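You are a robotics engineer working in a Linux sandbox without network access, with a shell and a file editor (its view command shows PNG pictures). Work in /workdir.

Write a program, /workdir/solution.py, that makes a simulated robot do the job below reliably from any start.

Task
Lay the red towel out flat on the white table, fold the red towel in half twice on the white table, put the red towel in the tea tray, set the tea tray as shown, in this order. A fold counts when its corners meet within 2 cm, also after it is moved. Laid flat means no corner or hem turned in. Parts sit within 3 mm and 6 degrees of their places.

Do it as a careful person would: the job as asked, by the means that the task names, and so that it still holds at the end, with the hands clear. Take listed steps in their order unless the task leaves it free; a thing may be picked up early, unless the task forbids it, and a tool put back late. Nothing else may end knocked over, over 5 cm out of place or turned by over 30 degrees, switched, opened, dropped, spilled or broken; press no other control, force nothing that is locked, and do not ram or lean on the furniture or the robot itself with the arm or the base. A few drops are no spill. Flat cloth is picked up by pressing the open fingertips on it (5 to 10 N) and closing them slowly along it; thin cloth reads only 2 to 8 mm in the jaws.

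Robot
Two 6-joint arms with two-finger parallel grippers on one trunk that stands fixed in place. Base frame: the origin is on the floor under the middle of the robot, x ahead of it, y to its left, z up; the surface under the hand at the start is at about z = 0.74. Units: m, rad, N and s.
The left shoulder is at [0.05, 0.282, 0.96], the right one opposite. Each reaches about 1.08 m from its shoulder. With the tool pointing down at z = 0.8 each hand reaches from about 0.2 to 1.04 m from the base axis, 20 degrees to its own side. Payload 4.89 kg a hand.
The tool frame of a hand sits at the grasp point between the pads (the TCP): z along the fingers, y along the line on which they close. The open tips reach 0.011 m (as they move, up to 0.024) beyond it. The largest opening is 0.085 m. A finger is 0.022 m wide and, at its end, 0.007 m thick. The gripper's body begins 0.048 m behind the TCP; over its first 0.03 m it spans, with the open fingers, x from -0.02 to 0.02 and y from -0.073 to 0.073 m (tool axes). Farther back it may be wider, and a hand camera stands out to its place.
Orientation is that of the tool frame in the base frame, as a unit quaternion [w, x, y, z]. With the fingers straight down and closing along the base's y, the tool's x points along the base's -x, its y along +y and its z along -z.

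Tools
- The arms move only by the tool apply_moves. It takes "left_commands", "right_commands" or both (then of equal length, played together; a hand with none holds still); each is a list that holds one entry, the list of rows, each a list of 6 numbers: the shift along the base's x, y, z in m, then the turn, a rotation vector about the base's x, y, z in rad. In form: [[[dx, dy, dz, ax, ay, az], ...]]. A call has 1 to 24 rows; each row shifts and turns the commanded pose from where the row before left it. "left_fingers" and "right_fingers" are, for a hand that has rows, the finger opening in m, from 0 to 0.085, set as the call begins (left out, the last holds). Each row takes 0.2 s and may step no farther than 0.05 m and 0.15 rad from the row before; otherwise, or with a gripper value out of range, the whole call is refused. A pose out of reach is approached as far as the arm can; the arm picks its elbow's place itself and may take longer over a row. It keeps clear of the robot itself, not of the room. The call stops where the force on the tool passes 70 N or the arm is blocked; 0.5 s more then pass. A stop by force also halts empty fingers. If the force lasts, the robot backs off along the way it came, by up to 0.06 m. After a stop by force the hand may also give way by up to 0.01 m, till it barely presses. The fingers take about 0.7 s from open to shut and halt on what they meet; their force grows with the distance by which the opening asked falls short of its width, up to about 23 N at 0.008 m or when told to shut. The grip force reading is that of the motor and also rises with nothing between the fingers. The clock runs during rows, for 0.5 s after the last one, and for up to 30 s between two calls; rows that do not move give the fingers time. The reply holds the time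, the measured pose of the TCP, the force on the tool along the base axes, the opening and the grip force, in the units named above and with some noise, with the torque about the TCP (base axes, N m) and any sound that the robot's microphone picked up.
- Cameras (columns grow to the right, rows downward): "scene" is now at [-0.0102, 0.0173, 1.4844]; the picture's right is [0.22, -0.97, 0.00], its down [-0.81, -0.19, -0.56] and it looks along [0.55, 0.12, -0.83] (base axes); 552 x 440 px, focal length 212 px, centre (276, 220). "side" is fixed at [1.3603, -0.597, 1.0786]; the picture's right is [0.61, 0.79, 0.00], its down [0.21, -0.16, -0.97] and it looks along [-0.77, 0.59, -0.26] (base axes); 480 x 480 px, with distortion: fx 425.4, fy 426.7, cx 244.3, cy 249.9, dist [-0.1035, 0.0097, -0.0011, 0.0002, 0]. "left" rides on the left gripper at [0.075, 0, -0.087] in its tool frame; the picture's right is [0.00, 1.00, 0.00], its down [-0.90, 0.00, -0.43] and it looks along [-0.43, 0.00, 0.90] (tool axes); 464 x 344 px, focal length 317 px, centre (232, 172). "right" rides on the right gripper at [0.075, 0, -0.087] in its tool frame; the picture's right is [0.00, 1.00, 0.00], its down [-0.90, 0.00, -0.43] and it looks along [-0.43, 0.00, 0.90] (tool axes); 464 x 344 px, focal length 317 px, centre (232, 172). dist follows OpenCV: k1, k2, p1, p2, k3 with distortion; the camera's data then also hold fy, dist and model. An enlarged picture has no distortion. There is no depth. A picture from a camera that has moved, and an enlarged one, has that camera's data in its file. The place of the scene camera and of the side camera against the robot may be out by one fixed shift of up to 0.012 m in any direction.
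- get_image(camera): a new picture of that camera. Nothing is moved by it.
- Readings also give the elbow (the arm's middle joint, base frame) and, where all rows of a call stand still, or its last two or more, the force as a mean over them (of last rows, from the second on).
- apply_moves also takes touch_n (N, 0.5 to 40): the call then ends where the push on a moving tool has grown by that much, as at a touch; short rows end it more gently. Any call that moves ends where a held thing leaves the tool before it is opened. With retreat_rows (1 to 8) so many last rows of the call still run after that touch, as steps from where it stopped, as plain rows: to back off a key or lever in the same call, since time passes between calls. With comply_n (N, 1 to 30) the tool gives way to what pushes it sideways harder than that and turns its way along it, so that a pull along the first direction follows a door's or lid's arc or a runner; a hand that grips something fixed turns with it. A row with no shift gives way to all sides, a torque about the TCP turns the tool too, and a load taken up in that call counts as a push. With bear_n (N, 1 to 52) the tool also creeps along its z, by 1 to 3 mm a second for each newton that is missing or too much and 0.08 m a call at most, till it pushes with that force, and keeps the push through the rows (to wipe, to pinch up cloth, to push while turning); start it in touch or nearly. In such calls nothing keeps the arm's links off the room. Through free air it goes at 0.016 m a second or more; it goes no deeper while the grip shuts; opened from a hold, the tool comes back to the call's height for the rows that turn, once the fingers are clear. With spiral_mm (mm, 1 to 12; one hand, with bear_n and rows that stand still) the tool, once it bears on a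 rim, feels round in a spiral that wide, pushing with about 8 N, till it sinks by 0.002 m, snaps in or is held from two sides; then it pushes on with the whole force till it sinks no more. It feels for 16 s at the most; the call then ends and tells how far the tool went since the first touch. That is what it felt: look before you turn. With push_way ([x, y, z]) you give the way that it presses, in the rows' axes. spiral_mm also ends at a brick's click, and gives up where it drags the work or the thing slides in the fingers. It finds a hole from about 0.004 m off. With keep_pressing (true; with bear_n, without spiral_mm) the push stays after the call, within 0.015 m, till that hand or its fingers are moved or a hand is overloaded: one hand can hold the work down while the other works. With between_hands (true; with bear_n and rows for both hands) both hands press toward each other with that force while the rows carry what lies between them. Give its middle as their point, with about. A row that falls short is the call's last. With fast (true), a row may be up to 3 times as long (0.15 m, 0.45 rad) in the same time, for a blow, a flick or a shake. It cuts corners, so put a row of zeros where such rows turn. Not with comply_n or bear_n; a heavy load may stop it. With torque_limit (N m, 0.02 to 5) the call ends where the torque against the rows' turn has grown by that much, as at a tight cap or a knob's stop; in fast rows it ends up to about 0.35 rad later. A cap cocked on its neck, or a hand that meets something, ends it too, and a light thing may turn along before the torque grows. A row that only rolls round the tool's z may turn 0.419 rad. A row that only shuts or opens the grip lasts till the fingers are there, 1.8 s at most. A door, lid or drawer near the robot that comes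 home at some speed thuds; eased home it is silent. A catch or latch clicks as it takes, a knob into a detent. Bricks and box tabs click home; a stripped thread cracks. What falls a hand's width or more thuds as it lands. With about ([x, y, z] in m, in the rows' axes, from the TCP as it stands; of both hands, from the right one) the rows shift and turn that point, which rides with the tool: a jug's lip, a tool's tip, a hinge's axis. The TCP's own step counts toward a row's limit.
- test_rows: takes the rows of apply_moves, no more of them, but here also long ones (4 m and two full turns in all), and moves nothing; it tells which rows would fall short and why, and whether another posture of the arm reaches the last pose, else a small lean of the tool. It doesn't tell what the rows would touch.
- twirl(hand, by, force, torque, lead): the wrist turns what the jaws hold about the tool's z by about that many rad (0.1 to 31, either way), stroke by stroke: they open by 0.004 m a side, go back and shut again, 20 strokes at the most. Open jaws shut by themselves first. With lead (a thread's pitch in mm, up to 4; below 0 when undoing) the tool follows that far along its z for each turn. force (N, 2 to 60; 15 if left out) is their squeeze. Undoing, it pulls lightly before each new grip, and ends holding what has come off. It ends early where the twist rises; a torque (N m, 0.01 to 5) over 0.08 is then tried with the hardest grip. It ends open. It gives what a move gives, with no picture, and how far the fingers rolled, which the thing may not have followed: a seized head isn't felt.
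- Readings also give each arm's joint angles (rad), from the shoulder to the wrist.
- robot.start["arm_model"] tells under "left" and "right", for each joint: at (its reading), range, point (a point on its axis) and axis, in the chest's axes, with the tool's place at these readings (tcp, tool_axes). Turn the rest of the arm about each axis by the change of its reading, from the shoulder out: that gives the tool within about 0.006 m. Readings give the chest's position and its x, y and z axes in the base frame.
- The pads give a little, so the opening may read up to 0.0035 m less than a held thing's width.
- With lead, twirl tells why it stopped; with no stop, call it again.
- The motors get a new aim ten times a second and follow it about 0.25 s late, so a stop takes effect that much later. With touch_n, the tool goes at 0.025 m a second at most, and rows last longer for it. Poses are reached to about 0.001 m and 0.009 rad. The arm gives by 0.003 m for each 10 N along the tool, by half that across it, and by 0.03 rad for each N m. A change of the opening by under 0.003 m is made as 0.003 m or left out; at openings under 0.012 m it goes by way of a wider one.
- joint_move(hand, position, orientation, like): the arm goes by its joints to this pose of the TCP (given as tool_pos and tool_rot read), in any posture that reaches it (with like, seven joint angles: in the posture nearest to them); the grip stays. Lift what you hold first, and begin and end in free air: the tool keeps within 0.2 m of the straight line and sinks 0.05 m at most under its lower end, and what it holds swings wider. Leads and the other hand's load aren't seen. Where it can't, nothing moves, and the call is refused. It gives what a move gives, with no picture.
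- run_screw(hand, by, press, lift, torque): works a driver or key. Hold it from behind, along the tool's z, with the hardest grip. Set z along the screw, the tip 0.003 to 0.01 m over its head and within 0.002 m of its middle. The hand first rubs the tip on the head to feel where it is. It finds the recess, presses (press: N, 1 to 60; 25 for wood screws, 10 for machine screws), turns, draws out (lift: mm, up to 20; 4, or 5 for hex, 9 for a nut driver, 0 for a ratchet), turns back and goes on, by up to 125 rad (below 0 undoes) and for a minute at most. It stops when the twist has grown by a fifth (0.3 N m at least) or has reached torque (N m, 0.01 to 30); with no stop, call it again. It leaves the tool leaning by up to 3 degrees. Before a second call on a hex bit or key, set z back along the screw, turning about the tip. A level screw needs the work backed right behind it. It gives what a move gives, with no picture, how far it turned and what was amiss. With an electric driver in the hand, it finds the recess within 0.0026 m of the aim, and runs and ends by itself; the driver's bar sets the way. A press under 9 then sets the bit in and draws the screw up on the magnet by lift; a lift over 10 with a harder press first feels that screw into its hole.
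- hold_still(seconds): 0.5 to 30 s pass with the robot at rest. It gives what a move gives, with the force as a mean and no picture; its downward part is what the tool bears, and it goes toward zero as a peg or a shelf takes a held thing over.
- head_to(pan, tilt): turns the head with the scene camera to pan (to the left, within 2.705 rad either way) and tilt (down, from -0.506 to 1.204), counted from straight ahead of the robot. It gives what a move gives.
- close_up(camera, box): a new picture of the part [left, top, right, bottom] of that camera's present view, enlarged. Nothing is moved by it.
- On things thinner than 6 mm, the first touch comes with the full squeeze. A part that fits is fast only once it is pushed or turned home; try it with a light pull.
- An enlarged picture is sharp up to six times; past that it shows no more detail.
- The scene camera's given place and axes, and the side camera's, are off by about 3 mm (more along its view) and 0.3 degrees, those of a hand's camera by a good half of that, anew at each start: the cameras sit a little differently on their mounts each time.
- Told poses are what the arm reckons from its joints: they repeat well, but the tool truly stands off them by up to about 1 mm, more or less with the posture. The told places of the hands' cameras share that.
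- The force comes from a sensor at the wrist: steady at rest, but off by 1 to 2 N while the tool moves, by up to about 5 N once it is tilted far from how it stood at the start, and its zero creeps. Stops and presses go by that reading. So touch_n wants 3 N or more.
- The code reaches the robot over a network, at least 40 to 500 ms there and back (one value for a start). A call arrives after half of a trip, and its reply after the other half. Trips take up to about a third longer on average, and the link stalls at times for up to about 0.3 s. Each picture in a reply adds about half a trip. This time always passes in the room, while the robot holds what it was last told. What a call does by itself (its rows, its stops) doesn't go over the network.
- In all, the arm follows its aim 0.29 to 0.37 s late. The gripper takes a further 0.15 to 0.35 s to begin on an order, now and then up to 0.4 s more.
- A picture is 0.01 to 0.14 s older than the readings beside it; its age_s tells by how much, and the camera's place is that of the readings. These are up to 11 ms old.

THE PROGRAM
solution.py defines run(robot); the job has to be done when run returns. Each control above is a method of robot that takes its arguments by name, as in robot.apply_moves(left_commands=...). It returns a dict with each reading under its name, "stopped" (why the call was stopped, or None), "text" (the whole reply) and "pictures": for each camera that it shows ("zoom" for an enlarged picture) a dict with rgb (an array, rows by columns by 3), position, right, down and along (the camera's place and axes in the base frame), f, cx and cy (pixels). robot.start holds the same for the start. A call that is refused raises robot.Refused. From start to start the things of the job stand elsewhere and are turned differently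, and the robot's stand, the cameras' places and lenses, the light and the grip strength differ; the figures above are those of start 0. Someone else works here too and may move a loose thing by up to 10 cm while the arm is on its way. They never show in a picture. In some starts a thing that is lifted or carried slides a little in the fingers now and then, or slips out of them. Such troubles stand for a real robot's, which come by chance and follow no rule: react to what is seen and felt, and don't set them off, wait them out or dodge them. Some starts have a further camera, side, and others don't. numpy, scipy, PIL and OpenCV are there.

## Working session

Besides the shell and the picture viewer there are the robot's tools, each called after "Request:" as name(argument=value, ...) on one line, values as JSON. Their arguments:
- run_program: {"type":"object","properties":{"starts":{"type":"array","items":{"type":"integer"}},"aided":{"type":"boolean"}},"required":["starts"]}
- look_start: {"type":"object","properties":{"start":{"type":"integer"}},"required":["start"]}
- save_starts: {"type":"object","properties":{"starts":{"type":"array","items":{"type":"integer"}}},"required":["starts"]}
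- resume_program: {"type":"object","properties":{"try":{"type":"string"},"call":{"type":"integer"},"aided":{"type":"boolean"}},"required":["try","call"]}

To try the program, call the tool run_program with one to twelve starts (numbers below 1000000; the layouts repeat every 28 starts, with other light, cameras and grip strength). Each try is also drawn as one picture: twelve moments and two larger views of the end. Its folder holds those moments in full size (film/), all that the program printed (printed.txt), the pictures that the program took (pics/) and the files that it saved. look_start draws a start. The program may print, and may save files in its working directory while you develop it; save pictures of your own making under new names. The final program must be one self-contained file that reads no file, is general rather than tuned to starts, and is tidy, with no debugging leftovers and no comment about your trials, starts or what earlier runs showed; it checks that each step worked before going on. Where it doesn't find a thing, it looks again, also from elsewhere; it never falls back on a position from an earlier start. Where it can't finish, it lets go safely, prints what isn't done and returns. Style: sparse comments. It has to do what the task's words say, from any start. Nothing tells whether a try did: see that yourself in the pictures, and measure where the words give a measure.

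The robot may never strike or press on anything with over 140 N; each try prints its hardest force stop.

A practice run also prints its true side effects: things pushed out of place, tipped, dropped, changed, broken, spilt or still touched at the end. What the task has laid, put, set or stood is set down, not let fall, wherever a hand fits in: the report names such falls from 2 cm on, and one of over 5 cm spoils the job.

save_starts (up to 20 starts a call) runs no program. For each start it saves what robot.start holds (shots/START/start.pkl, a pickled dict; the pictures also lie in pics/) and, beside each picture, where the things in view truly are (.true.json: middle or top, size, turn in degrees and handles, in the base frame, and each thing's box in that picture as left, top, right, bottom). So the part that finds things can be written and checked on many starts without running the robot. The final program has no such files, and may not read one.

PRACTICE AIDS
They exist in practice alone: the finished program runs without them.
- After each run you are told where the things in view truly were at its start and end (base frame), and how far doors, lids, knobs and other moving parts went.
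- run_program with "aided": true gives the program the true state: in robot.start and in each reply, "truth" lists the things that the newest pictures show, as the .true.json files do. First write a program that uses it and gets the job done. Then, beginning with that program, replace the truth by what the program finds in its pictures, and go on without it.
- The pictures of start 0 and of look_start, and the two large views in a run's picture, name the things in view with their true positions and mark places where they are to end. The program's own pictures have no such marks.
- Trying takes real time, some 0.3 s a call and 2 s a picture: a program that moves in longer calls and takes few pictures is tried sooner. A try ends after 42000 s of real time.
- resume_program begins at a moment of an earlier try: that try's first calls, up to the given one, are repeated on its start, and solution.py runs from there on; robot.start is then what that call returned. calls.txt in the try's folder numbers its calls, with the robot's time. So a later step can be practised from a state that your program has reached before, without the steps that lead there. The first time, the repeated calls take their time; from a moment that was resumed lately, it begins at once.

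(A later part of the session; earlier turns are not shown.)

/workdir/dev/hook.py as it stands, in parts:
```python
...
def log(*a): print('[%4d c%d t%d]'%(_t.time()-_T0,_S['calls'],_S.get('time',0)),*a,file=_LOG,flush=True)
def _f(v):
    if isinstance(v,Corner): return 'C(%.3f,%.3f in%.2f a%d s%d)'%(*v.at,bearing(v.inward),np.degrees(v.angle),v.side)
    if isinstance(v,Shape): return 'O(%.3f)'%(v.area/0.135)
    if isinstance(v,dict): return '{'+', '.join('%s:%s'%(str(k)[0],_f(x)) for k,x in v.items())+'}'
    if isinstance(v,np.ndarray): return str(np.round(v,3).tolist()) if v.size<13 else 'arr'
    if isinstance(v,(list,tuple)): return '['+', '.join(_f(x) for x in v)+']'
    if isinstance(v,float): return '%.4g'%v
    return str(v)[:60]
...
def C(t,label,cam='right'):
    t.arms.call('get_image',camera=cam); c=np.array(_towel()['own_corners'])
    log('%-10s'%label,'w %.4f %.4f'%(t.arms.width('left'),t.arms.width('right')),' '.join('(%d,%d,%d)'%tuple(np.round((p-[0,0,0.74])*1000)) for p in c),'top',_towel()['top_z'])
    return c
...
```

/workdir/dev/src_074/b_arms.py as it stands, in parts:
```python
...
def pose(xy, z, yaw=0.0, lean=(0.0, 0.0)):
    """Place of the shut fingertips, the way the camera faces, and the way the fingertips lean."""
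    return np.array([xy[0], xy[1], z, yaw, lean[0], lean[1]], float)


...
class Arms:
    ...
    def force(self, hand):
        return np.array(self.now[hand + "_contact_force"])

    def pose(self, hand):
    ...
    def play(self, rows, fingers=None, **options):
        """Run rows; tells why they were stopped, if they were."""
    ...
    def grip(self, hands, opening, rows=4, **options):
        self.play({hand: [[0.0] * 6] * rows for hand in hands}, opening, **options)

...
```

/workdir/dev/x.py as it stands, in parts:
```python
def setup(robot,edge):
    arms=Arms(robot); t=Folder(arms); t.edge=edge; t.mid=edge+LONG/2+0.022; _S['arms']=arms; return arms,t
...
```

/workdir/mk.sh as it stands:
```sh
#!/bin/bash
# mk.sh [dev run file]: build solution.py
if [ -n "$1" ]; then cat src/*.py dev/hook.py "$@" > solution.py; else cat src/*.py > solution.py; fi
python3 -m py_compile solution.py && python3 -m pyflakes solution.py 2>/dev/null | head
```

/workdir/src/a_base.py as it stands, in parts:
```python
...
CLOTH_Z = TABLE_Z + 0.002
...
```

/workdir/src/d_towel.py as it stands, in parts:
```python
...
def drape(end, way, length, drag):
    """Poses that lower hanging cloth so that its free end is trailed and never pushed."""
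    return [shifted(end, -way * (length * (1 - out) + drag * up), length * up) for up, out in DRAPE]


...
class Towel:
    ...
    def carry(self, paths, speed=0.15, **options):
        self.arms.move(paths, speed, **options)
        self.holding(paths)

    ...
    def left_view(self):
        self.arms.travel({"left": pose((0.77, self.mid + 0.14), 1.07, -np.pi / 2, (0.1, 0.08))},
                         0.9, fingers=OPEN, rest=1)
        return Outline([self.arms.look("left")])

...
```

```bash
cd /workdir && cat dev/hook.py dev/r11.py dev/r12.py dev/p.py dev/x.py fl.sh rr.sh om.sh; ls runs | tail -8; ./fl.sh 075 144
```

```text
# ======== development hook
from scipy import optimize
import time as _t, pickle as _pk, functools as _ft, traceback as _tb
_LOG=open('log.txt','w'); _T0=_t.time(); _S={'n':0,'truth':None,'calls':0,'depth':0}
def log(*a): print('[%4d c%d t%d]'%(_t.time()-_T0,_S['calls'],_S.get('time',0)),*a,file=_LOG,flush=True)
def _f(v):
    if isinstance(v,Corner): return 'C(%.3f,%.3f in%.2f a%d s%d)'%(*v.at,bearing(v.inward),np.degrees(v.angle),v.side)
    if isinstance(v,Shape): return 'O(%.3f)'%(v.area/0.135)
    if isinstance(v,dict): return '{'+', '.join('%s:%s'%(str(k)[0],_f(x)) for k,x in v.items())+'}'
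    if isinstance(v,np.ndarray): return str(np.round(v,3).tolist()) if v.size<13 else 'arr'
    if isinstance(v,(list,tuple)): return '['+', '.join(_f(x) for x in v)+']'
    if isinstance(v,float): return '%.4g'%v
    return str(v)[:60]
def _towel():
    for t in _S['truth'] or []:
        if t['name']=='red towel': return t
def _tt(t):
    c=np.array(t['own_corners']); d=np.linalg.norm(c-np.roll(c,-1,0),axis=1)
    return 'TRUE %s sides %s top %s open %s'%(t['own_corners'],(d*1000).astype(int).tolist(),t['top_z'],t['lies_open'])
_call=Arms.call
def _c(self,tool,**a):
    r=_call(self,tool,**a); _S['calls']+=1; _S['time']=self.now['time']; _S['arms']=self
    if r.get('truth'): _S['truth']=r['truth']
    if r.get('stopped') and 'as much as was asked' not in r['stopped']: log('   stop:',r['stopped'][:110])
    return r
Arms.call=_c
def _wrap(cls,name,args=True,truth=False,width=False,side=False):
    f=getattr(cls,name)
    @_ft.wraps(f)
    def w(self,*a,**k):
        if args: log('>',name,*[_f(x) for x in a])
        try: r=f(self,*a,**k)
        except Trouble as e:
            log('!',name,e); raise
        arms=_S.get('arms')
        if side and SIDECAM and 'side' in arms.robot.start.get('pictures',{'side':1}):
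            try: arms.call('get_image',camera='side')
            except Trouble: pass
        t=_towel()
        if r is not None or truth or width:
            log('<',name,_f(r) if r is not None else '', 'w %.4f %.4f'%(arms.width('left'),arms.width('right')) if width else '', _tt(t) if truth and t else '')
        return r
    setattr(cls,name,w)
SIDECAM=False
_oi=Outline.__init__
def _o(self,*a,**k):
    _oi(self,*a,**k)
    P=TOP.points(CLOTH_Z)[::2,::2]; im=np.zeros(P.shape,np.uint8)
    for v in self.views:
        s=v.sees(P); im[s]=np.clip(v.sample(v.rgb,P)[s][:,::-1],0,255)
    im[tuple((self.cells//2).T)]=(0,255,0)
    c=lambda p:tuple(int(round(a)) for a in ((np.array(p[:2])-TOP.low)/TOP.step/2)[::-1])
    t=_towel()
    for i,m in enumerate(t['own_corners'] if t else []): cv2.circle(im,c(m),3,[(0,0,0),(255,0,0),(255,0,255),(0,200,255)][i],-1)
    x0=0.22 if self.middle[0]<0.6 else 0.6
    (a,b),(d,e)=c((x0,-0.38)),c((x0+0.5,0.28)); im=np.ascontiguousarray(im[b:e,a:d][::-1,::-1])
    cv2.putText(im,'c%d v%d %.2f/%s'%(_S['calls'],len(self.views),self.area/0.135,t and t['lies_open']),(3,14),0,0.45,(0,255,255),1)
    _S['n']+=1; cv2.imwrite('o_%03d_%s.png'%(_S['n'],len(self.views)),im)
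Outline.__init__=_o
for _n in ('survey','inspect','left_view'): _wrap(Towel,_n,args=False,truth=True)
for _n in ('open_out','let_go','fetch','iron','draw_out'): _wrap(Towel,_n)
_wrap(Towel,'pinch',width=True); _wrap(Towel,'stretch',args=False,width=True)
_wrap(Towel,'best_hem',args=False); _wrap(Towel,'lay_diagonal')
_ins=Towel.inspect
def _ins2(self,shape):
    shape=_ins(self,shape); fr=shape.frame(); t=_towel()
    if shape.area>0.6*LONG*SHORT: log('ST',(sides(fr)*1000).round().astype(int).tolist(),(shape.dents(fr)*1000).astype(int).tolist(),_depths(shape),'FLAT' if self.is_flat(shape) else 'G' if self.near_hem_is_straight(shape) else 'b')
    return shape
Towel.inspect=_ins2
_la=Towel.lay_away; _lt=Towel.lay_toward
def _la2(self,c,s): log('LAY','far' if c['left'].side<0 else 'over'); return _la(self,c,s)
def _lt2(self,c,s): log('LAY near'); return _lt(self,c,s)
Towel.lay_away=_la2; Towel.lay_toward=_lt2
def _depths(shape):
    w=_towel()
    if not w: return ''
    c=np.array(w['own_corners']); fr=shape.frame()
    ins=cv2.distanceTransform(shape.mask.astype(np.uint8),cv2.DIST_L2,5)
    _,idx=optimize.linear_sum_assignment(np.linalg.norm(fr[:,None]-c[None,:,:2],axis=2))
    c=c[idx]
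    return 'in %s z %s d %s'%(TOP.at(ins,c[:,:2]).round().astype(int).tolist(),((c[:,2]-0.74)*1000).round().astype(int).tolist(),(sides(c)*1000).astype(int).tolist())
def _corn():
    w=_towel()
    if not w: return ''
    c=np.array(w['own_corners']); D=np.linalg.norm(c[:,None]-c[None],axis=2)
    return 'top %s '%w['top_z']+'D '+' '.join('%d'%(1000*D[i,j]) for i,j in((0,3),(1,2),(0,1),(2,3),(0,2),(1,3)))
def said(label,shape):
    fr=shape.frame(); log(label,'at',_f(fr[0]),'sides',_f((sides(fr)*1000).round()),'dents',_f(shape.dents(fr)*1000//1),_corn(),_cs())
def peek(t,label='',side=True):
    a=t.arms
    if side and 'side' in SIDES: a.call('get_image',camera='side')
    else: a.call('get_image',camera='right')
    w=_towel()
    if w:
        c=np.array(w['own_corners']); D=np.linalg.norm(c[:,None]-c[None],axis=2)
        log('PEEK',label,'w %.4f %.4f'%(a.width('left'),a.width('right')),w['own_corners'],'top',w['top_z'],'d03 %d d12 %d d01 %d d23 %d d02 %d d13 %d'%tuple(1000*D[i,j] for i,j in((0,3),(1,2),(0,1),(2,3),(0,2),(1,3))))
SIDES=['side']
def C(t,label,cam='right'):
    t.arms.call('get_image',camera=cam); c=np.array(_towel()['own_corners'])
    log('%-10s'%label,'w %.4f %.4f'%(t.arms.width('left'),t.arms.width('right')),' '.join('(%d,%d,%d)'%tuple(np.round((p-[0,0,0.74])*1000)) for p in c),'top',_towel()['top_z'])
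    return c
def _cs():
    w=_towel()
    return ' '.join('(%d,%d,%d)'%tuple(np.round((np.array(p)-[0,0,0.74])*1000)) for p in w['own_corners']) if w else ''
def zoom(t,p,half,name):
    a=t.arms; v=View(a.call('get_image',camera='side')['pictures']['side']); u=v.project(np.array([p]))[0]
    r=a.call('close_up',camera='side',box=[int(u[0]-half),int(u[1]-half),int(u[0]+half),int(u[1]+half)])
    _S['n']+=1; cv2.imwrite('z_%03d_%s.png'%(_S['n'],name),cv2.resize(np.asarray(r['pictures']['zoom']['rgb'])[...,::-1],(250,250),interpolation=cv2.INTER_AREA))
def _near(kind,at):
    c=[t for t in _S['truth'] or [] if kind.name in t['name']]
    if not c: return ''
    t=min(c,key=lambda t:dist(t['centre'][:2],at)); return 'err(%.1f,%.1f) z%.3f t%s'%(*(1000*(at-t['centre'][:2])),t['foot_top_z'][0],t['tilt'])
if 'TeaSet' in globals():
    _pk0=peak
    def peak(s,g):
        r=_pk0(s,g); _S['sc']=_S.get('sc',[])+[round(float(r[1]),2)]; return r
    _pp=TeaSet.pinpoint
    def _pp2(self,kind,at,base,yaw):
        try: r=_pp(self,kind,at,base,yaw)
        except Trouble as e: log('! pin',e,_S['sc'][-1],_near(kind,at)); raise
        log('pin',kind.name,'(%.4f,%.4f) moved %.1f yaw %.1f sc'%(*r,1000*dist(r,at),yaw),_S['sc'][-1],_near(kind,r)); return r
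    TeaSet.pinpoint=_pp2
    _sv=TeaSet.survey
    def _sv2(self,*a):
        _S['sc']=[]
        try: _sv(self,*a)
        except Trouble as e: log('! TEA survey',e); raise
        log('TEA tray',_f(self.middle),'%.3f'%self.angle,''.join(t.kind.name.split()[1][0] for t in self.things),_S['sc'][-len(self.things):],'tray %.2f'%max(_S['sc'][:42]),_f(self.fallen))
        log('   ',[_near(t.kind,t.at) for t in self.things])
    TeaSet.survey=_sv2
    _sd=TeaSet.set_down
    def _sd2(self,kind,at,base,rim,yaw):
        r=_sd(self,kind,at,base,rim,yaw); a=self.arms; p=a.pose('right')
        log('down',r,'lack %.1f off %s'%(1000*(p[2]-kind.hold-base),_f((1000*(p[:2]-at)).round(1))),'F',_f(a.force('right')),'w',a.width('right')); return r
    TeaSet.set_down=_sd2
    _si=TeaSet.sight
    def _si2(self,kind,at,base,yaw):
        low=self.arms.pose('right')[2]<0.845
        try: r=_si(self,kind,at,base,yaw)
        except Trouble as e: log('! sight',e,_S['sc'][-1]); raise
        if low: log('   low look',_S['sc'][-1],'off %.1f'%(1000*dist(r,at)))
        return r
    TeaSet.sight=_si2
    _wrap(TeaSet,'take_fallen',width=True); _wrap(TeaSet,'stand_up')
    _wrap(TeaSet,'bring',args=False); _wrap(TeaSet,'pick',args=False,width=True)
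    _call1=Arms.call
    def _c1(self,tool,**a):
        r=_call1(self,tool,**a)
        if 'spiral_mm' in a: log('SPIRAL',r['stopped'],r['text'][:200].replace('\n',' '))
        return r
    Arms.call=_c1
def _stage(name,label):
    f=getattr(Folder,name)
    def w(self,*a,**k):
        try: r=f(self,*a,**k)
        except Trouble as e: log('!',label,e); raise
        if r is not None: said(label,r)
        return r
    setattr(Folder,name,w)
_stage('fold_lengthwise','FOLD1'); _stage('fold_crosswise','FOLD2'); _stage('put_in','PUT'); _stage('settle','SETTLED')
_cv=Folder.close_view
def _cv2(self,at,*a):
    r=_cv(self,at,*a)
    if at[0]<0.6: said('IN',r)
    return r
Folder.close_view=_cv2
_wrap(Folder,'back_off',args=False)
_c0=Arms.call
CAP=10000
def _cap(self,tool,**a):
    if _S['calls']>=CAP: log('CAP'); raise SystemExit
    return _c0(self,tool,**a)
Arms.call=_cap
_run0=run
def run(robot):
    try: _run0(robot)
    except SystemExit: pass
    log('END')
TeaSet.set_tray=lambda self:None
CAP=200
def setup(robot,edge):
    arms=Arms(robot); t=Folder(arms); t.edge=edge; t.mid=edge+LONG/2+0.022; _S['arms']=arms; return arms,t
_ZV={}
def zm(t,cam,p,half,name,size=330):
    a=t.arms
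    if cam not in _ZV: _ZV[cam]=View(a.call('get_image',camera=cam)['pictures'][cam])
    v=_ZV[cam]; u=v.project(np.array([p]))[0]; h=half*v.f/dist(p,v.origin)
    r=a.call('close_up',camera=cam,box=[int(u[0]-h),int(u[1]-0.75*h),int(u[0]+h),int(u[1]+0.75*h)])
    im=cv2.resize(np.asarray(r['pictures']['zoom']['rgb'])[...,::-1],(size,int(size*0.75)),interpolation=cv2.INTER_AREA)
    _S['n']+=1; cv2.imwrite('z_%03d_%s.png'%(_S['n'],name),im); log('zm',name,_cs())
#!/bin/bash
for d in runs/$1_start*$2; do echo "## ${d#*start} $(tail -1 $d/log.txt | cut -c1-11)"; grep -E "\] (ST|LAY|FOLD|SETT|CAP|IN |> open|> let_go|> iron|> lay_diag|> fetch|> stand_up|SPIRAL|! [^ ]* | *stop:|< pinch \[(left|right|)\] )" $d/log.txt | sed -E 's/^\[ *[0-9]* (c[0-9]*) t[0-9]*\]/\1/; s/, /,/g; s/ O\([0-9.]*\)//; s/ None//; s/; the commanded.*//; s/LAY //; s/c[0-9]* < pinch \[(.?)[a-z]*\].*/p\1/; s/\.0([],])/\1/g; s/ at \[[^]]*\] sides//; s/ \([-0-9,]*\)//g; s/ top 0\./ t/; s/ dents//; s/SPIRAL.*/spiral/' | cut -c1-120 | awk '/ ST /{sub(/^c[0-9]* ST/,""); printf "%s\n",$0; next}{printf "%s|",$0}'; echo; done
#!/bin/bash
d=$(ls -d runs/* | tail -1); grep -E "zm|clamped|\] w |SLID|FOLD|SETT| ST |IN |! " $d/log.txt | cut -d']' -f2- | sed -E 's/ at \[[^]]*\] sides//; s/\.0([],])/\1/g; s/, /,/g' | cut -c1-170; ./zz.sh ${1:-6} $d/z_*.png
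#!/bin/bash
# om.sh cols files... : montage of small outline drawings
python3 - "$@" <<'PY'
import sys,cv2,numpy as np,re
cols=int(sys.argv[1]); ims=[]
for f in sys.argv[2:]:
    im=cv2.imread(f)
    if im.shape[0]>260: s=250/im.shape[0]; im=cv2.resize(im,None,fx=s,fy=s,interpolation=cv2.INTER_AREA)
    b=np.zeros((250,336,3),np.uint8); im=im[:250,:336]; b[:im.shape[0],:im.shape[1]]=im
    cv2.putText(b,re.sub(r'runs/|pics/|start|\.png','',f),(3,244),0,0.45,(0,255,255),1); ims.append(b)
while len(ims)%cols: ims.append(np.zeros_like(ims[0]))
cv2.imwrite('v/m1.png',np.vstack([np.hstack(ims[i:i+cols]) for i in range(0,len(ims),cols)]))
PY
071_start141
072_start141
073_start138
074_start138
075_start144
075_start145
075_start146
075_start147
## 144 [ 310 c30 t
c4 > open_out|pr|pl|c20 > lay_diagonal -1 -0.7854|c29 ! pinch the left hand fell short|c29 ! open_out the left hand fell short|c29 > let_go|c30 ! let_go the left hand fell short|
```

```bash
cd /workdir && cut -c1-260 runs/075_start144/log.txt; tail -6 runs/075_start144/calls.txt | cut -c1-400; ./om.sh 4 runs/075_start144/o_*.png; ls runs/075_start144 runs/075_start144/film
```

```text
[   3 c2 t2] < survey O(0.197)  TRUE [[0.955, -0.044, 0.741], [1.036, -0.049, 0.741], [0.87, -0.022, 0.755], [0.772, -0.105, 0.743]] sides [81, 168, 128, 192] top 0.814 open 0.17
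[   5 c4 t5] < survey O(0.198)  TRUE [[0.955, -0.044, 0.741], [1.036, -0.049, 0.741], [0.87, -0.022, 0.755], [0.772, -0.105, 0.743]] sides [81, 168, 128, 192] top 0.814 open 0.17
[   5 c4 t5] > open_out O(0.198)
[   9 c6 t9] > pinch {r:[0.796, -0.074, 0.742, -0.074, -0.0, 0.0]} 0.042 8
[  54 c10 t24] < pinch [right] w 0.0851 0.0028 
[  54 c10 t24] > draw_out [0.7, -0.4845] 0.5 0.0146 5
[ 105 c14 t37] < left_view O(0.336)  TRUE [[0.788, -0.05, 0.741], [0.853, -0.012, 0.745], [0.682, -0.277, 0.756], [0.718, -0.299, 0.986]] sides [75, 315, 233, 356] top 1.015 open 0.22
[ 120 c16 t41] > pinch {l:[0.869, -0.074, 0.742, -1.317, 0.05, -0.194]} 0.048 8
[ 160 c20 t52] < pinch [left] w 0.0028 0.0028 
[ 160 c20 t52] > lay_diagonal -1 -0.7854
[ 204 c22 t61] < stretch 0.4025 w 0.0028 0.0028 
[ 241 c24 t69] < lay_diagonal [[0.73, 0.151], False]  
[ 258 c26 t72] < left_view O(0.187)  TRUE [[0.808, -0.251, 0.753], [0.738, -0.241, 0.774], [0.558, -0.234, 0.76], [0.74, -0.276, 0.746]] sides [73, 180, 187, 72] top 0.836 open 0.21
[ 276 c28 t76] > pinch {l:[0.749, -0.15, 0.742, -1.177, -0.0, 0.0]} 0.048 8
[ 290 c29 t80] ! pinch the left hand fell short
[ 290 c29 t80] ! open_out the left hand fell short
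[ 290 c29 t80] > let_go
[ 310 c30 t84] ! let_go the left hand fell short
[ 310 c30 t84] END
25 72.4 s apply_moves
26 72.9 s get_image
27 76.6 s apply_moves
28 77.2 s get_image
29 80.3 s apply_moves
30 84.6 s apply_moves
runs/075_start144:
calls.txt
film
film.png
log.txt
o_001_1.png
o_002_1.png
o_003_2.png
o_004_1.png
o_005_2.png
o_006_1.png
o_007_2.png
pics
printed.txt
solution.py

runs/075_start144/film:
00_0s.png
01_6s.png
02_13s.png
03_29s.png
04_38s.png
05_45s.png
06_51s.png
07_56s.png
08_61s.png
09_72s.png
10_80s.png
11_85s.png
```

View /workdir/v/m1.png

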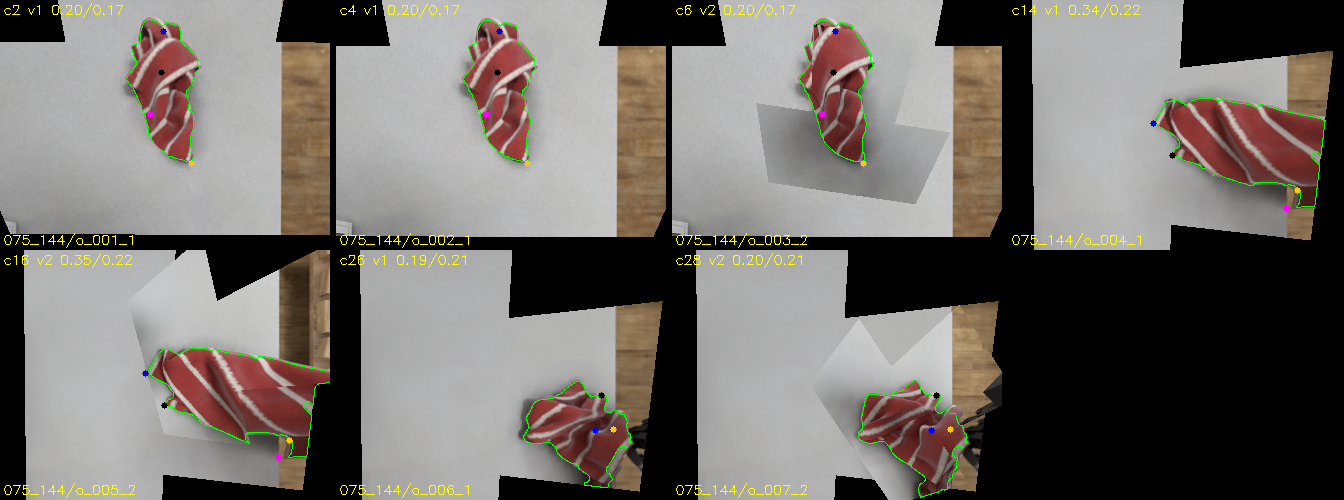

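```bash
cd /workdir && python3 - <<'E'
import cv2,numpy as np,glob
fs=sorted(glob.glob('runs/075_start144/film/*.png'))[6:12]
ims=[cv2.imread(f) for f in fs]; print(ims[0].shape)
ims=[cv2.resize(i,(480,int(480*i.shape[0]/i.shape[1]))) for i in ims]
cv2.imwrite('v/m1.png',np.vstack([np.hstack(ims[:3]),np.hstack(ims[3:])]))
E
cat runs/075_start144/printed.txt | tail -5
```

```text
(400, 640, 3)
Trying again: the left hand fell short
Stopped: the left hand fell short
Not done: lay the towel flat, fold it twice, put it in the tray, set the tray
```

View /workdir/v/m1.png

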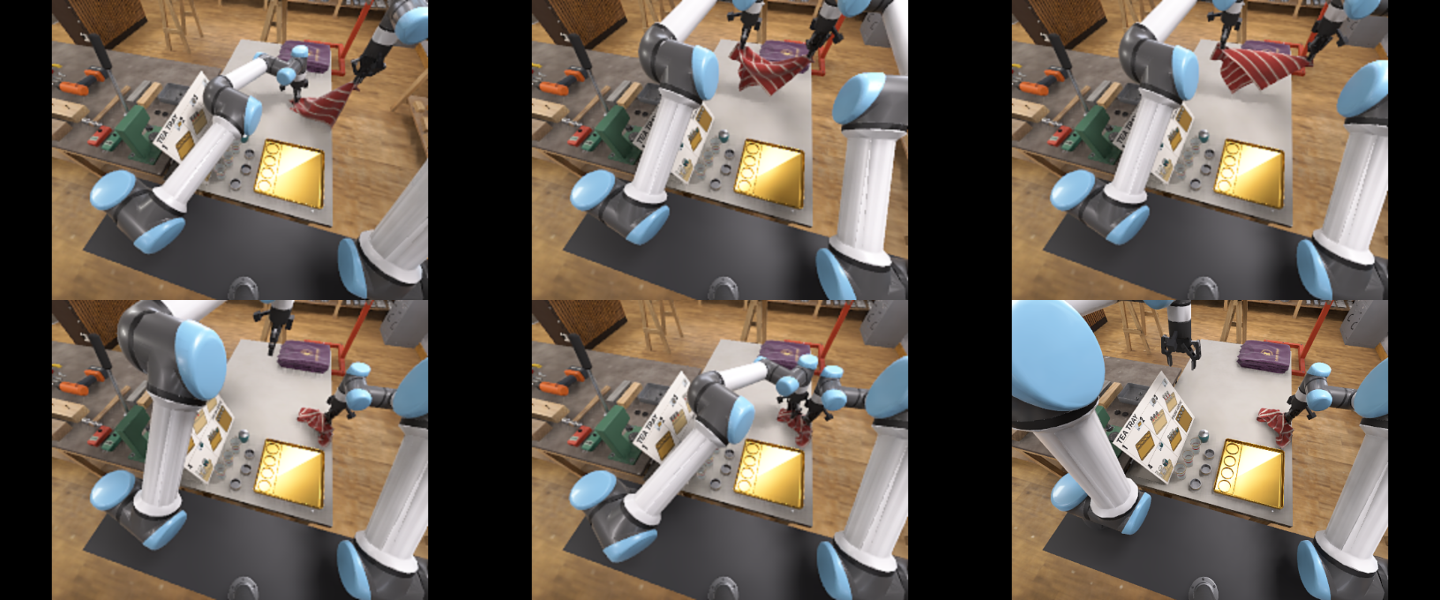

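```bash
cd /workdir && cat > dev/p.py <<'E'
def run(robot):
    arms,t=setup(robot,-0.284); t.mid=-0.0345
    gap=0.4025; way=-1; yaws={"left": -np.pi / 2, "right": np.pi / 2 -0.7854}
    end = np.array([0.85 + 0.12 * way, t.mid + 0.185])
    ends = {"left": pose(end, CLOTH_Z + 0.01, yaws["left"], (0, 0.2)),
            "right": pose(end - gap * Y, CLOTH_Z + 0.02, yaws["right"])}
    log('P',_f(arms.pose('left')),_f(arms.pose('right')),_f(arms.force('left')),_f(arms.force('right')))
    C(t,'start','side')
    rows,_=arms.rows({hand: drape(p, way * X, 0.24, 0.035) for hand, p in ends.items()},0.15)
    log(len(rows['left']))
    for k in range(0,len(rows['left']),4):
        arms.play({h:r[k:k+4] for h,r in rows.items()})
        log(_f(arms.pose('left')),_f(arms.pose('right')),_f(arms.force('left')),_f(arms.force('right')),arms.now['left_grasp_force'],arms.now['text'][-150:].replace('\n',' '))
        C(t,'k%d'%k,'side')
E
./mk.sh dev/x.py dev/p.py
```

```text
(no output)
```

Request:
resume_program(try="075_start144", call=22, aided=true)

```text
start 144: the program ran to its end; ended at 78 s after 13 calls; force stops 0; side effects: tt towel is still touched; picture: runs/076_start144/film.png
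truly, at the start (base frame, m): red towel middle [0.93, -0.049, 0.768], its own corners [[0.955, -0.044, 0.741], [1.036, -0.049, 0.741], [0.87, -0.022, 0.755], [0.772, -0.105, 0.743]], 17% lying open; white table top [0.87, 0.085, 0.74], turned 0.0 degrees; tea tray top [0.395, -0.138, 0.744], turned 0.0 degrees; glass holder middle [0.259, 0.127, 0.755], turned 7.0 degrees; gold-rimmed tea glass middle [0.287, 0.202, 0.78], turned -10.0 degrees; glass holder middle [0.34, 0.102, 0.755], turned -13.0 degrees; gold-rimmed tea glass middle [0.358, 0.189, 0.78], turned 3.0 degrees; glass holder middle [0.424, 0.106, 0.755], turned -176.0 degrees; gold-rimmed tea glass middle [0.435, 0.177, 0.78], turned -6.0 degrees; sugar shaker middle [0.518, 0.16, 0.772], turned -59.0 degrees; hex nut middle [0.686, 0.508, 0.809], turned 93.0 degrees; hex nut middle [0.642, 0.51, 0.809], turned 89.0 degrees; hex nut middle [0.686, 0.545, 0.809], turned 92.0 degrees; hex nut middle [0.64, 0.543, 0.809], turned 90.0 degrees; fixings tray middle [0.66, 0.57, 0.82], turned 90.0 degrees; upholstery button middle [0.52, 0.5, 0.806], turned 90.0 degrees
truly, at the end (base frame, m): red towel middle [0.772, -0.017, 0.75], its own corners [[0.98, 0.069, 0.741], [0.775, 0.215, 0.741], [0.83, -0.088, 0.741], [0.727, -0.278, 0.743]], 53% lying open; white table top [0.87, 0.085, 0.74], turned 0.0 degrees; tea tray top [0.395, -0.138, 0.744], turned 0.0 degrees; glass holder middle [0.259, 0.127, 0.755], turned 7.0 degrees; gold-rimmed tea glass middle [0.287, 0.202, 0.78], turned -10.0 degrees; glass holder middle [0.34, 0.102, 0.755], turned -13.0 degrees; gold-rimmed tea glass middle [0.358, 0.189, 0.78], turned 3.0 degrees; glass holder middle [0.424, 0.106, 0.755], turned -176.0 degrees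; gold-rimmed tea glass middle [0.435, 0.177, 0.78], turned -6.0 degrees; sugar shaker middle [0.518, 0.16, 0.772], turned -59.0 degrees; tea tray leaflet middle [0.44, 0.344, 0.873], turned 0.0 degrees; hex nut middle [0.686, 0.508, 0.809], turned 93.0 degrees; tea tray middle [0.395, -0.095, 0.752], turned 0.0 degrees; hex nut middle [0.642, 0.51, 0.809], turned 89.0 degrees; hex nut middle [0.686, 0.545, 0.809], turned 92.0 degrees; hex nut middle [0.64, 0.543, 0.809], turned 90.0 degrees
truly, parts that move: button press lever turns from 0 (shut) to 80 (open) degrees: -0 at the start, -0 to -0 on the way, -0 at the end
```

```bash
cd /workdir && cut -c1-300 runs/076_start144/log.txt; sed -n 20,26p runs/075_start144/calls.txt
```

```text
[ 196 c0 t0] P [0.88, 0.165, 1.023, -1.565, 0.123, 0.155] [0.88, -0.243, 1.023, 0.78, 0.057, 0.024] [-0.1, -2.3, -0.5] [-0.3, 2.1, -0.6]
[ 199 c1 t61] start      w 0.0028 0.0028 (904,82,29) (869,222,221) (839,-73,105) (874,-272,258) top 1.048
[ 199 c1 t61] 21
[ 210 c2 t64] [0.981, 0.154, 1.012, -1.571, 0.479, 0.184] [0.982, -0.251, 1.02, 0.783, 0.342, 0.056] [-0.9, -1.7, -0.1] [-1.3, 2.0, -0.4] 2.2 , -2.269] chest position: [-0.0003, 0.0, 0.9601] chest axes: [[1.0, 0.0, 0.0002], [0.0, 1.0, 0.0], [-0.0002, 0.0, 1.0]] head pan, tilt: [0.272, 0.991]
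[ 212 c3 t64] k0         w 0.0028 0.0028 (991,63,21) (978,210,212) (953,-88,89) (983,-277,252) top 1.038
[ 222 c4 t66] [0.953, 0.15, 0.969, -1.572, 0.335, 0.195] [0.954, -0.252, 0.978, 0.787, 0.18, 0.025] [0.2, -1.9, -0.5] [-0.4, 1.5, -0.1] 1.9  [3.665, -2.269] chest position: [-0.0001, 0.0, 0.9601] chest axes: [[1.0, 0.0, 0.0], [0.0, 1.0, 0.0], [0.0, 0.0, 1.0]] head pan, tilt: [0.272, 0.991]
[ 225 c5 t66] k4         w 0.0028 0.0028 (977,65,1) (946,209,169) (897,-92,52) (950,-281,212) top 0.994
[ 234 c6 t69] [0.86, 0.151, 0.904, -1.569, 0.003, 0.201] [0.86, -0.252, 0.913, 0.788, 0.003, -0.003] [0.3, -2.2, -0.9] [-0.6, 1.6, -0.8] 2.9  [3.665, -2.269] chest position: [-0.0001, 0.0, 0.9601] chest axes: [[1.0, 0.0, 0.0], [0.0, 1.0, 0.0], [0.0, 0.0, 1.0]] head pan, tilt: [0.272, 0.991]
[ 237 c7 t69] k8         w 0.0028 0.0028 (977,66,1) (848,209,103) (832,-90,1) (854,-282,151) top 0.93
[ 247 c8 t72] [0.792, 0.151, 0.84, -1.569, 0.003, 0.201] [0.792, -0.253, 0.85, 0.788, 0.003, -0.003] [0.2, -2.0, 0.2] [-0.1, 1.5, -0.3] 2.0 , -2.269] chest position: [-0.0002, 0.0, 0.9601] chest axes: [[1.0, 0.0, 0.0001], [0.0, 1.0, 0.0], [-0.0001, 0.0, 1.0]] head pan, tilt: [0.272, 0.991]
[ 251 c9 t72] k12        w 0.0028 0.0028 (977,66,1) (783,207,38) (830,-90,2) (785,-283,87) top 0.866
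[ 261 c10 t74] [0.741, 0.151, 0.77, -1.569, 0.003, 0.201] [0.742, -0.252, 0.78, 0.788, 0.003, -0.003] [0.4, -2.2, -0.3] [-0.2, 1.9, -0.4] 2.5  [3.665, -2.269] chest position: [-0.0001, 0.0, 0.9601] chest axes: [[1.0, 0.0, 0.0], [0.0, 1.0, 0.0], [0.0, 0.0, 1.0]] head pan, tilt: [0.272, 0.991]
[ 264 c11 t74] k16        w 0.0028 0.0028 (977,66,1) (775,215,1) (830,-90,1) (732,-279,14) top 0.796
[ 270 c12 t76] [0.73, 0.15, 0.752, -1.569, 0.003, 0.201] [0.73, -0.252, 0.762, 0.788, 0.003, -0.003] [0.9, -2.0, -0.1] [0.0, 1.6, -0.3] 2.7  [3.665, -2.269] chest position: [-0.0001, 0.0, 0.9601] chest axes: [[1.0, 0.0, 0.0], [0.0, 1.0, 0.0], [0.0, 0.0, 1.0]] head pan, tilt: [0.272, 0.991]
[ 273 c13 t76] k20        w 0.0028 0.0028 (980,69,1) (775,215,1) (830,-88,1) (727,-278,3) top 0.778
20 52.4 s apply_moves
21 56.4 s apply_moves
22 61.4 s apply_moves
23 66.8 s apply_moves
24 69.2 s apply_moves
25 72.4 s apply_moves
26 72.9 s get_image
```

```bash
cd /workdir && cat > dev/p.py <<'E'
def run(robot):
    arms,t=setup(robot,-0.284); t.mid=-0.0345
    gap=0.4025; way=-1; yaws={"left": -np.pi / 2, "right": np.pi / 2 -0.7854}
    end = np.array([0.85 + 0.12 * way, t.mid + 0.185])
    ends = {"left": pose(end, CLOTH_Z + 0.01, yaws["left"], (0, 0.2)),
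            "right": pose(end - gap * Y, CLOTH_Z + 0.02, yaws["right"])}
    t.carry({hand: drape(p, way * X, 0.24, 0.035) for hand, p in ends.items()})
    log(_f(arms.force('left')),_f(arms.force('right')))
    C(t,'laid','side')
    arms.grip(["left"], 0.05, 3)
    log(_f(arms.force('left')),_f(arms.force('right')))
    C(t,'open','side')
    t.left_view()
    C(t,'view','side')
E
./mk.sh dev/x.py dev/p.py
```

```text
(no output)
```

Request:
resume_program(try="075_start144", call=22, aided=true)

```text
start 144: the program ran to its end; ended at 76 s after 7 calls; force stops 0; side effects: tt towel is still touched; picture: runs/077_start144/film.png
truly, at the start (base frame, m): red towel middle [0.93, -0.049, 0.768], its own corners [[0.955, -0.044, 0.741], [1.036, -0.049, 0.741], [0.87, -0.022, 0.755], [0.772, -0.105, 0.743]], 17% lying open; white table top [0.87, 0.085, 0.74], turned 0.0 degrees; tea tray top [0.395, -0.138, 0.744], turned 0.0 degrees; glass holder middle [0.259, 0.127, 0.755], turned 7.0 degrees; gold-rimmed tea glass middle [0.287, 0.202, 0.78], turned -10.0 degrees; glass holder middle [0.34, 0.102, 0.755], turned -13.0 degrees; gold-rimmed tea glass middle [0.358, 0.189, 0.78], turned 3.0 degrees; glass holder middle [0.424, 0.106, 0.755], turned -176.0 degrees; gold-rimmed tea glass middle [0.435, 0.177, 0.78], turned -6.0 degrees; sugar shaker middle [0.518, 0.16, 0.772], turned -59.0 degrees; hex nut middle [0.686, 0.508, 0.809], turned 93.0 degrees; hex nut middle [0.642, 0.51, 0.809], turned 89.0 degrees; hex nut middle [0.686, 0.545, 0.809], turned 92.0 degrees; hex nut middle [0.64, 0.543, 0.809], turned 90.0 degrees; fixings tray middle [0.66, 0.57, 0.82], turned 90.0 degrees; upholstery button middle [0.52, 0.5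, 0.806], turned 90.0 degrees
truly, at the end (base frame, m): red towel middle [0.742, -0.182, 0.757], its own corners [[0.816, -0.172, 0.763], [0.741, -0.255, 0.758], [0.564, -0.209, 0.749], [0.73, -0.278, 0.742]], 24% lying open; white table top [0.87, 0.085, 0.74], turned 0.0 degrees; tea tray top [0.395, -0.138, 0.744], turned 0.0 degrees; glass holder middle [0.259, 0.127, 0.755], turned 7.0 degrees; gold-rimmed tea glass middle [0.287, 0.202, 0.78], turned -10.0 degrees; glass holder middle [0.34, 0.102, 0.755], turned -13.0 degrees; gold-rimmed tea glass middle [0.358, 0.189, 0.78], turned 3.0 degrees; glass holder middle [0.424, 0.106, 0.755], turned -176.0 degrees; gold-rimmed tea glass middle [0.435, 0.177, 0.78], turned -6.0 degrees; sugar shaker middle [0.518, 0.16, 0.772], turned -59.0 degrees; tea tray middle [0.395, -0.095, 0.752], turned 0.0 degrees
```

```bash
cd /workdir && cut -c1-300 runs/077_start144/log.txt
```

```text
[  46 c1 t66] [0.5, -1.9, -0.2] [0.0, 1.6, 0.0]
[  48 c2 t66] laid       w 0.0028 0.0028 (989,78,1) (781,214,1) (791,-105,1) (727,-276,2) top 0.778
[  59 c3 t69] [0.6, -1.5, -0.4] [0.1, 1.4, -0.1]
[  61 c4 t69] open       w 0.0504 0.0028 (990,78,1) (790,219,1) (800,-97,1) (727,-276,2) top 0.776
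[  77 c6 t73] < left_view O(0.216)  TRUE [[0.816, -0.172, 0.763], [0.741, -0.255, 0.758], [0.564, -0.209, 0.749], [0.73, -0.278, 0.742]] sides [111, 183, 179, 138] top 0.81 open 0.24
[  82 c7 t73] view       w 0.0851 0.0028 (816,-172,23) (741,-255,18) (564,-209,9) (730,-278,2) top 0.81
```

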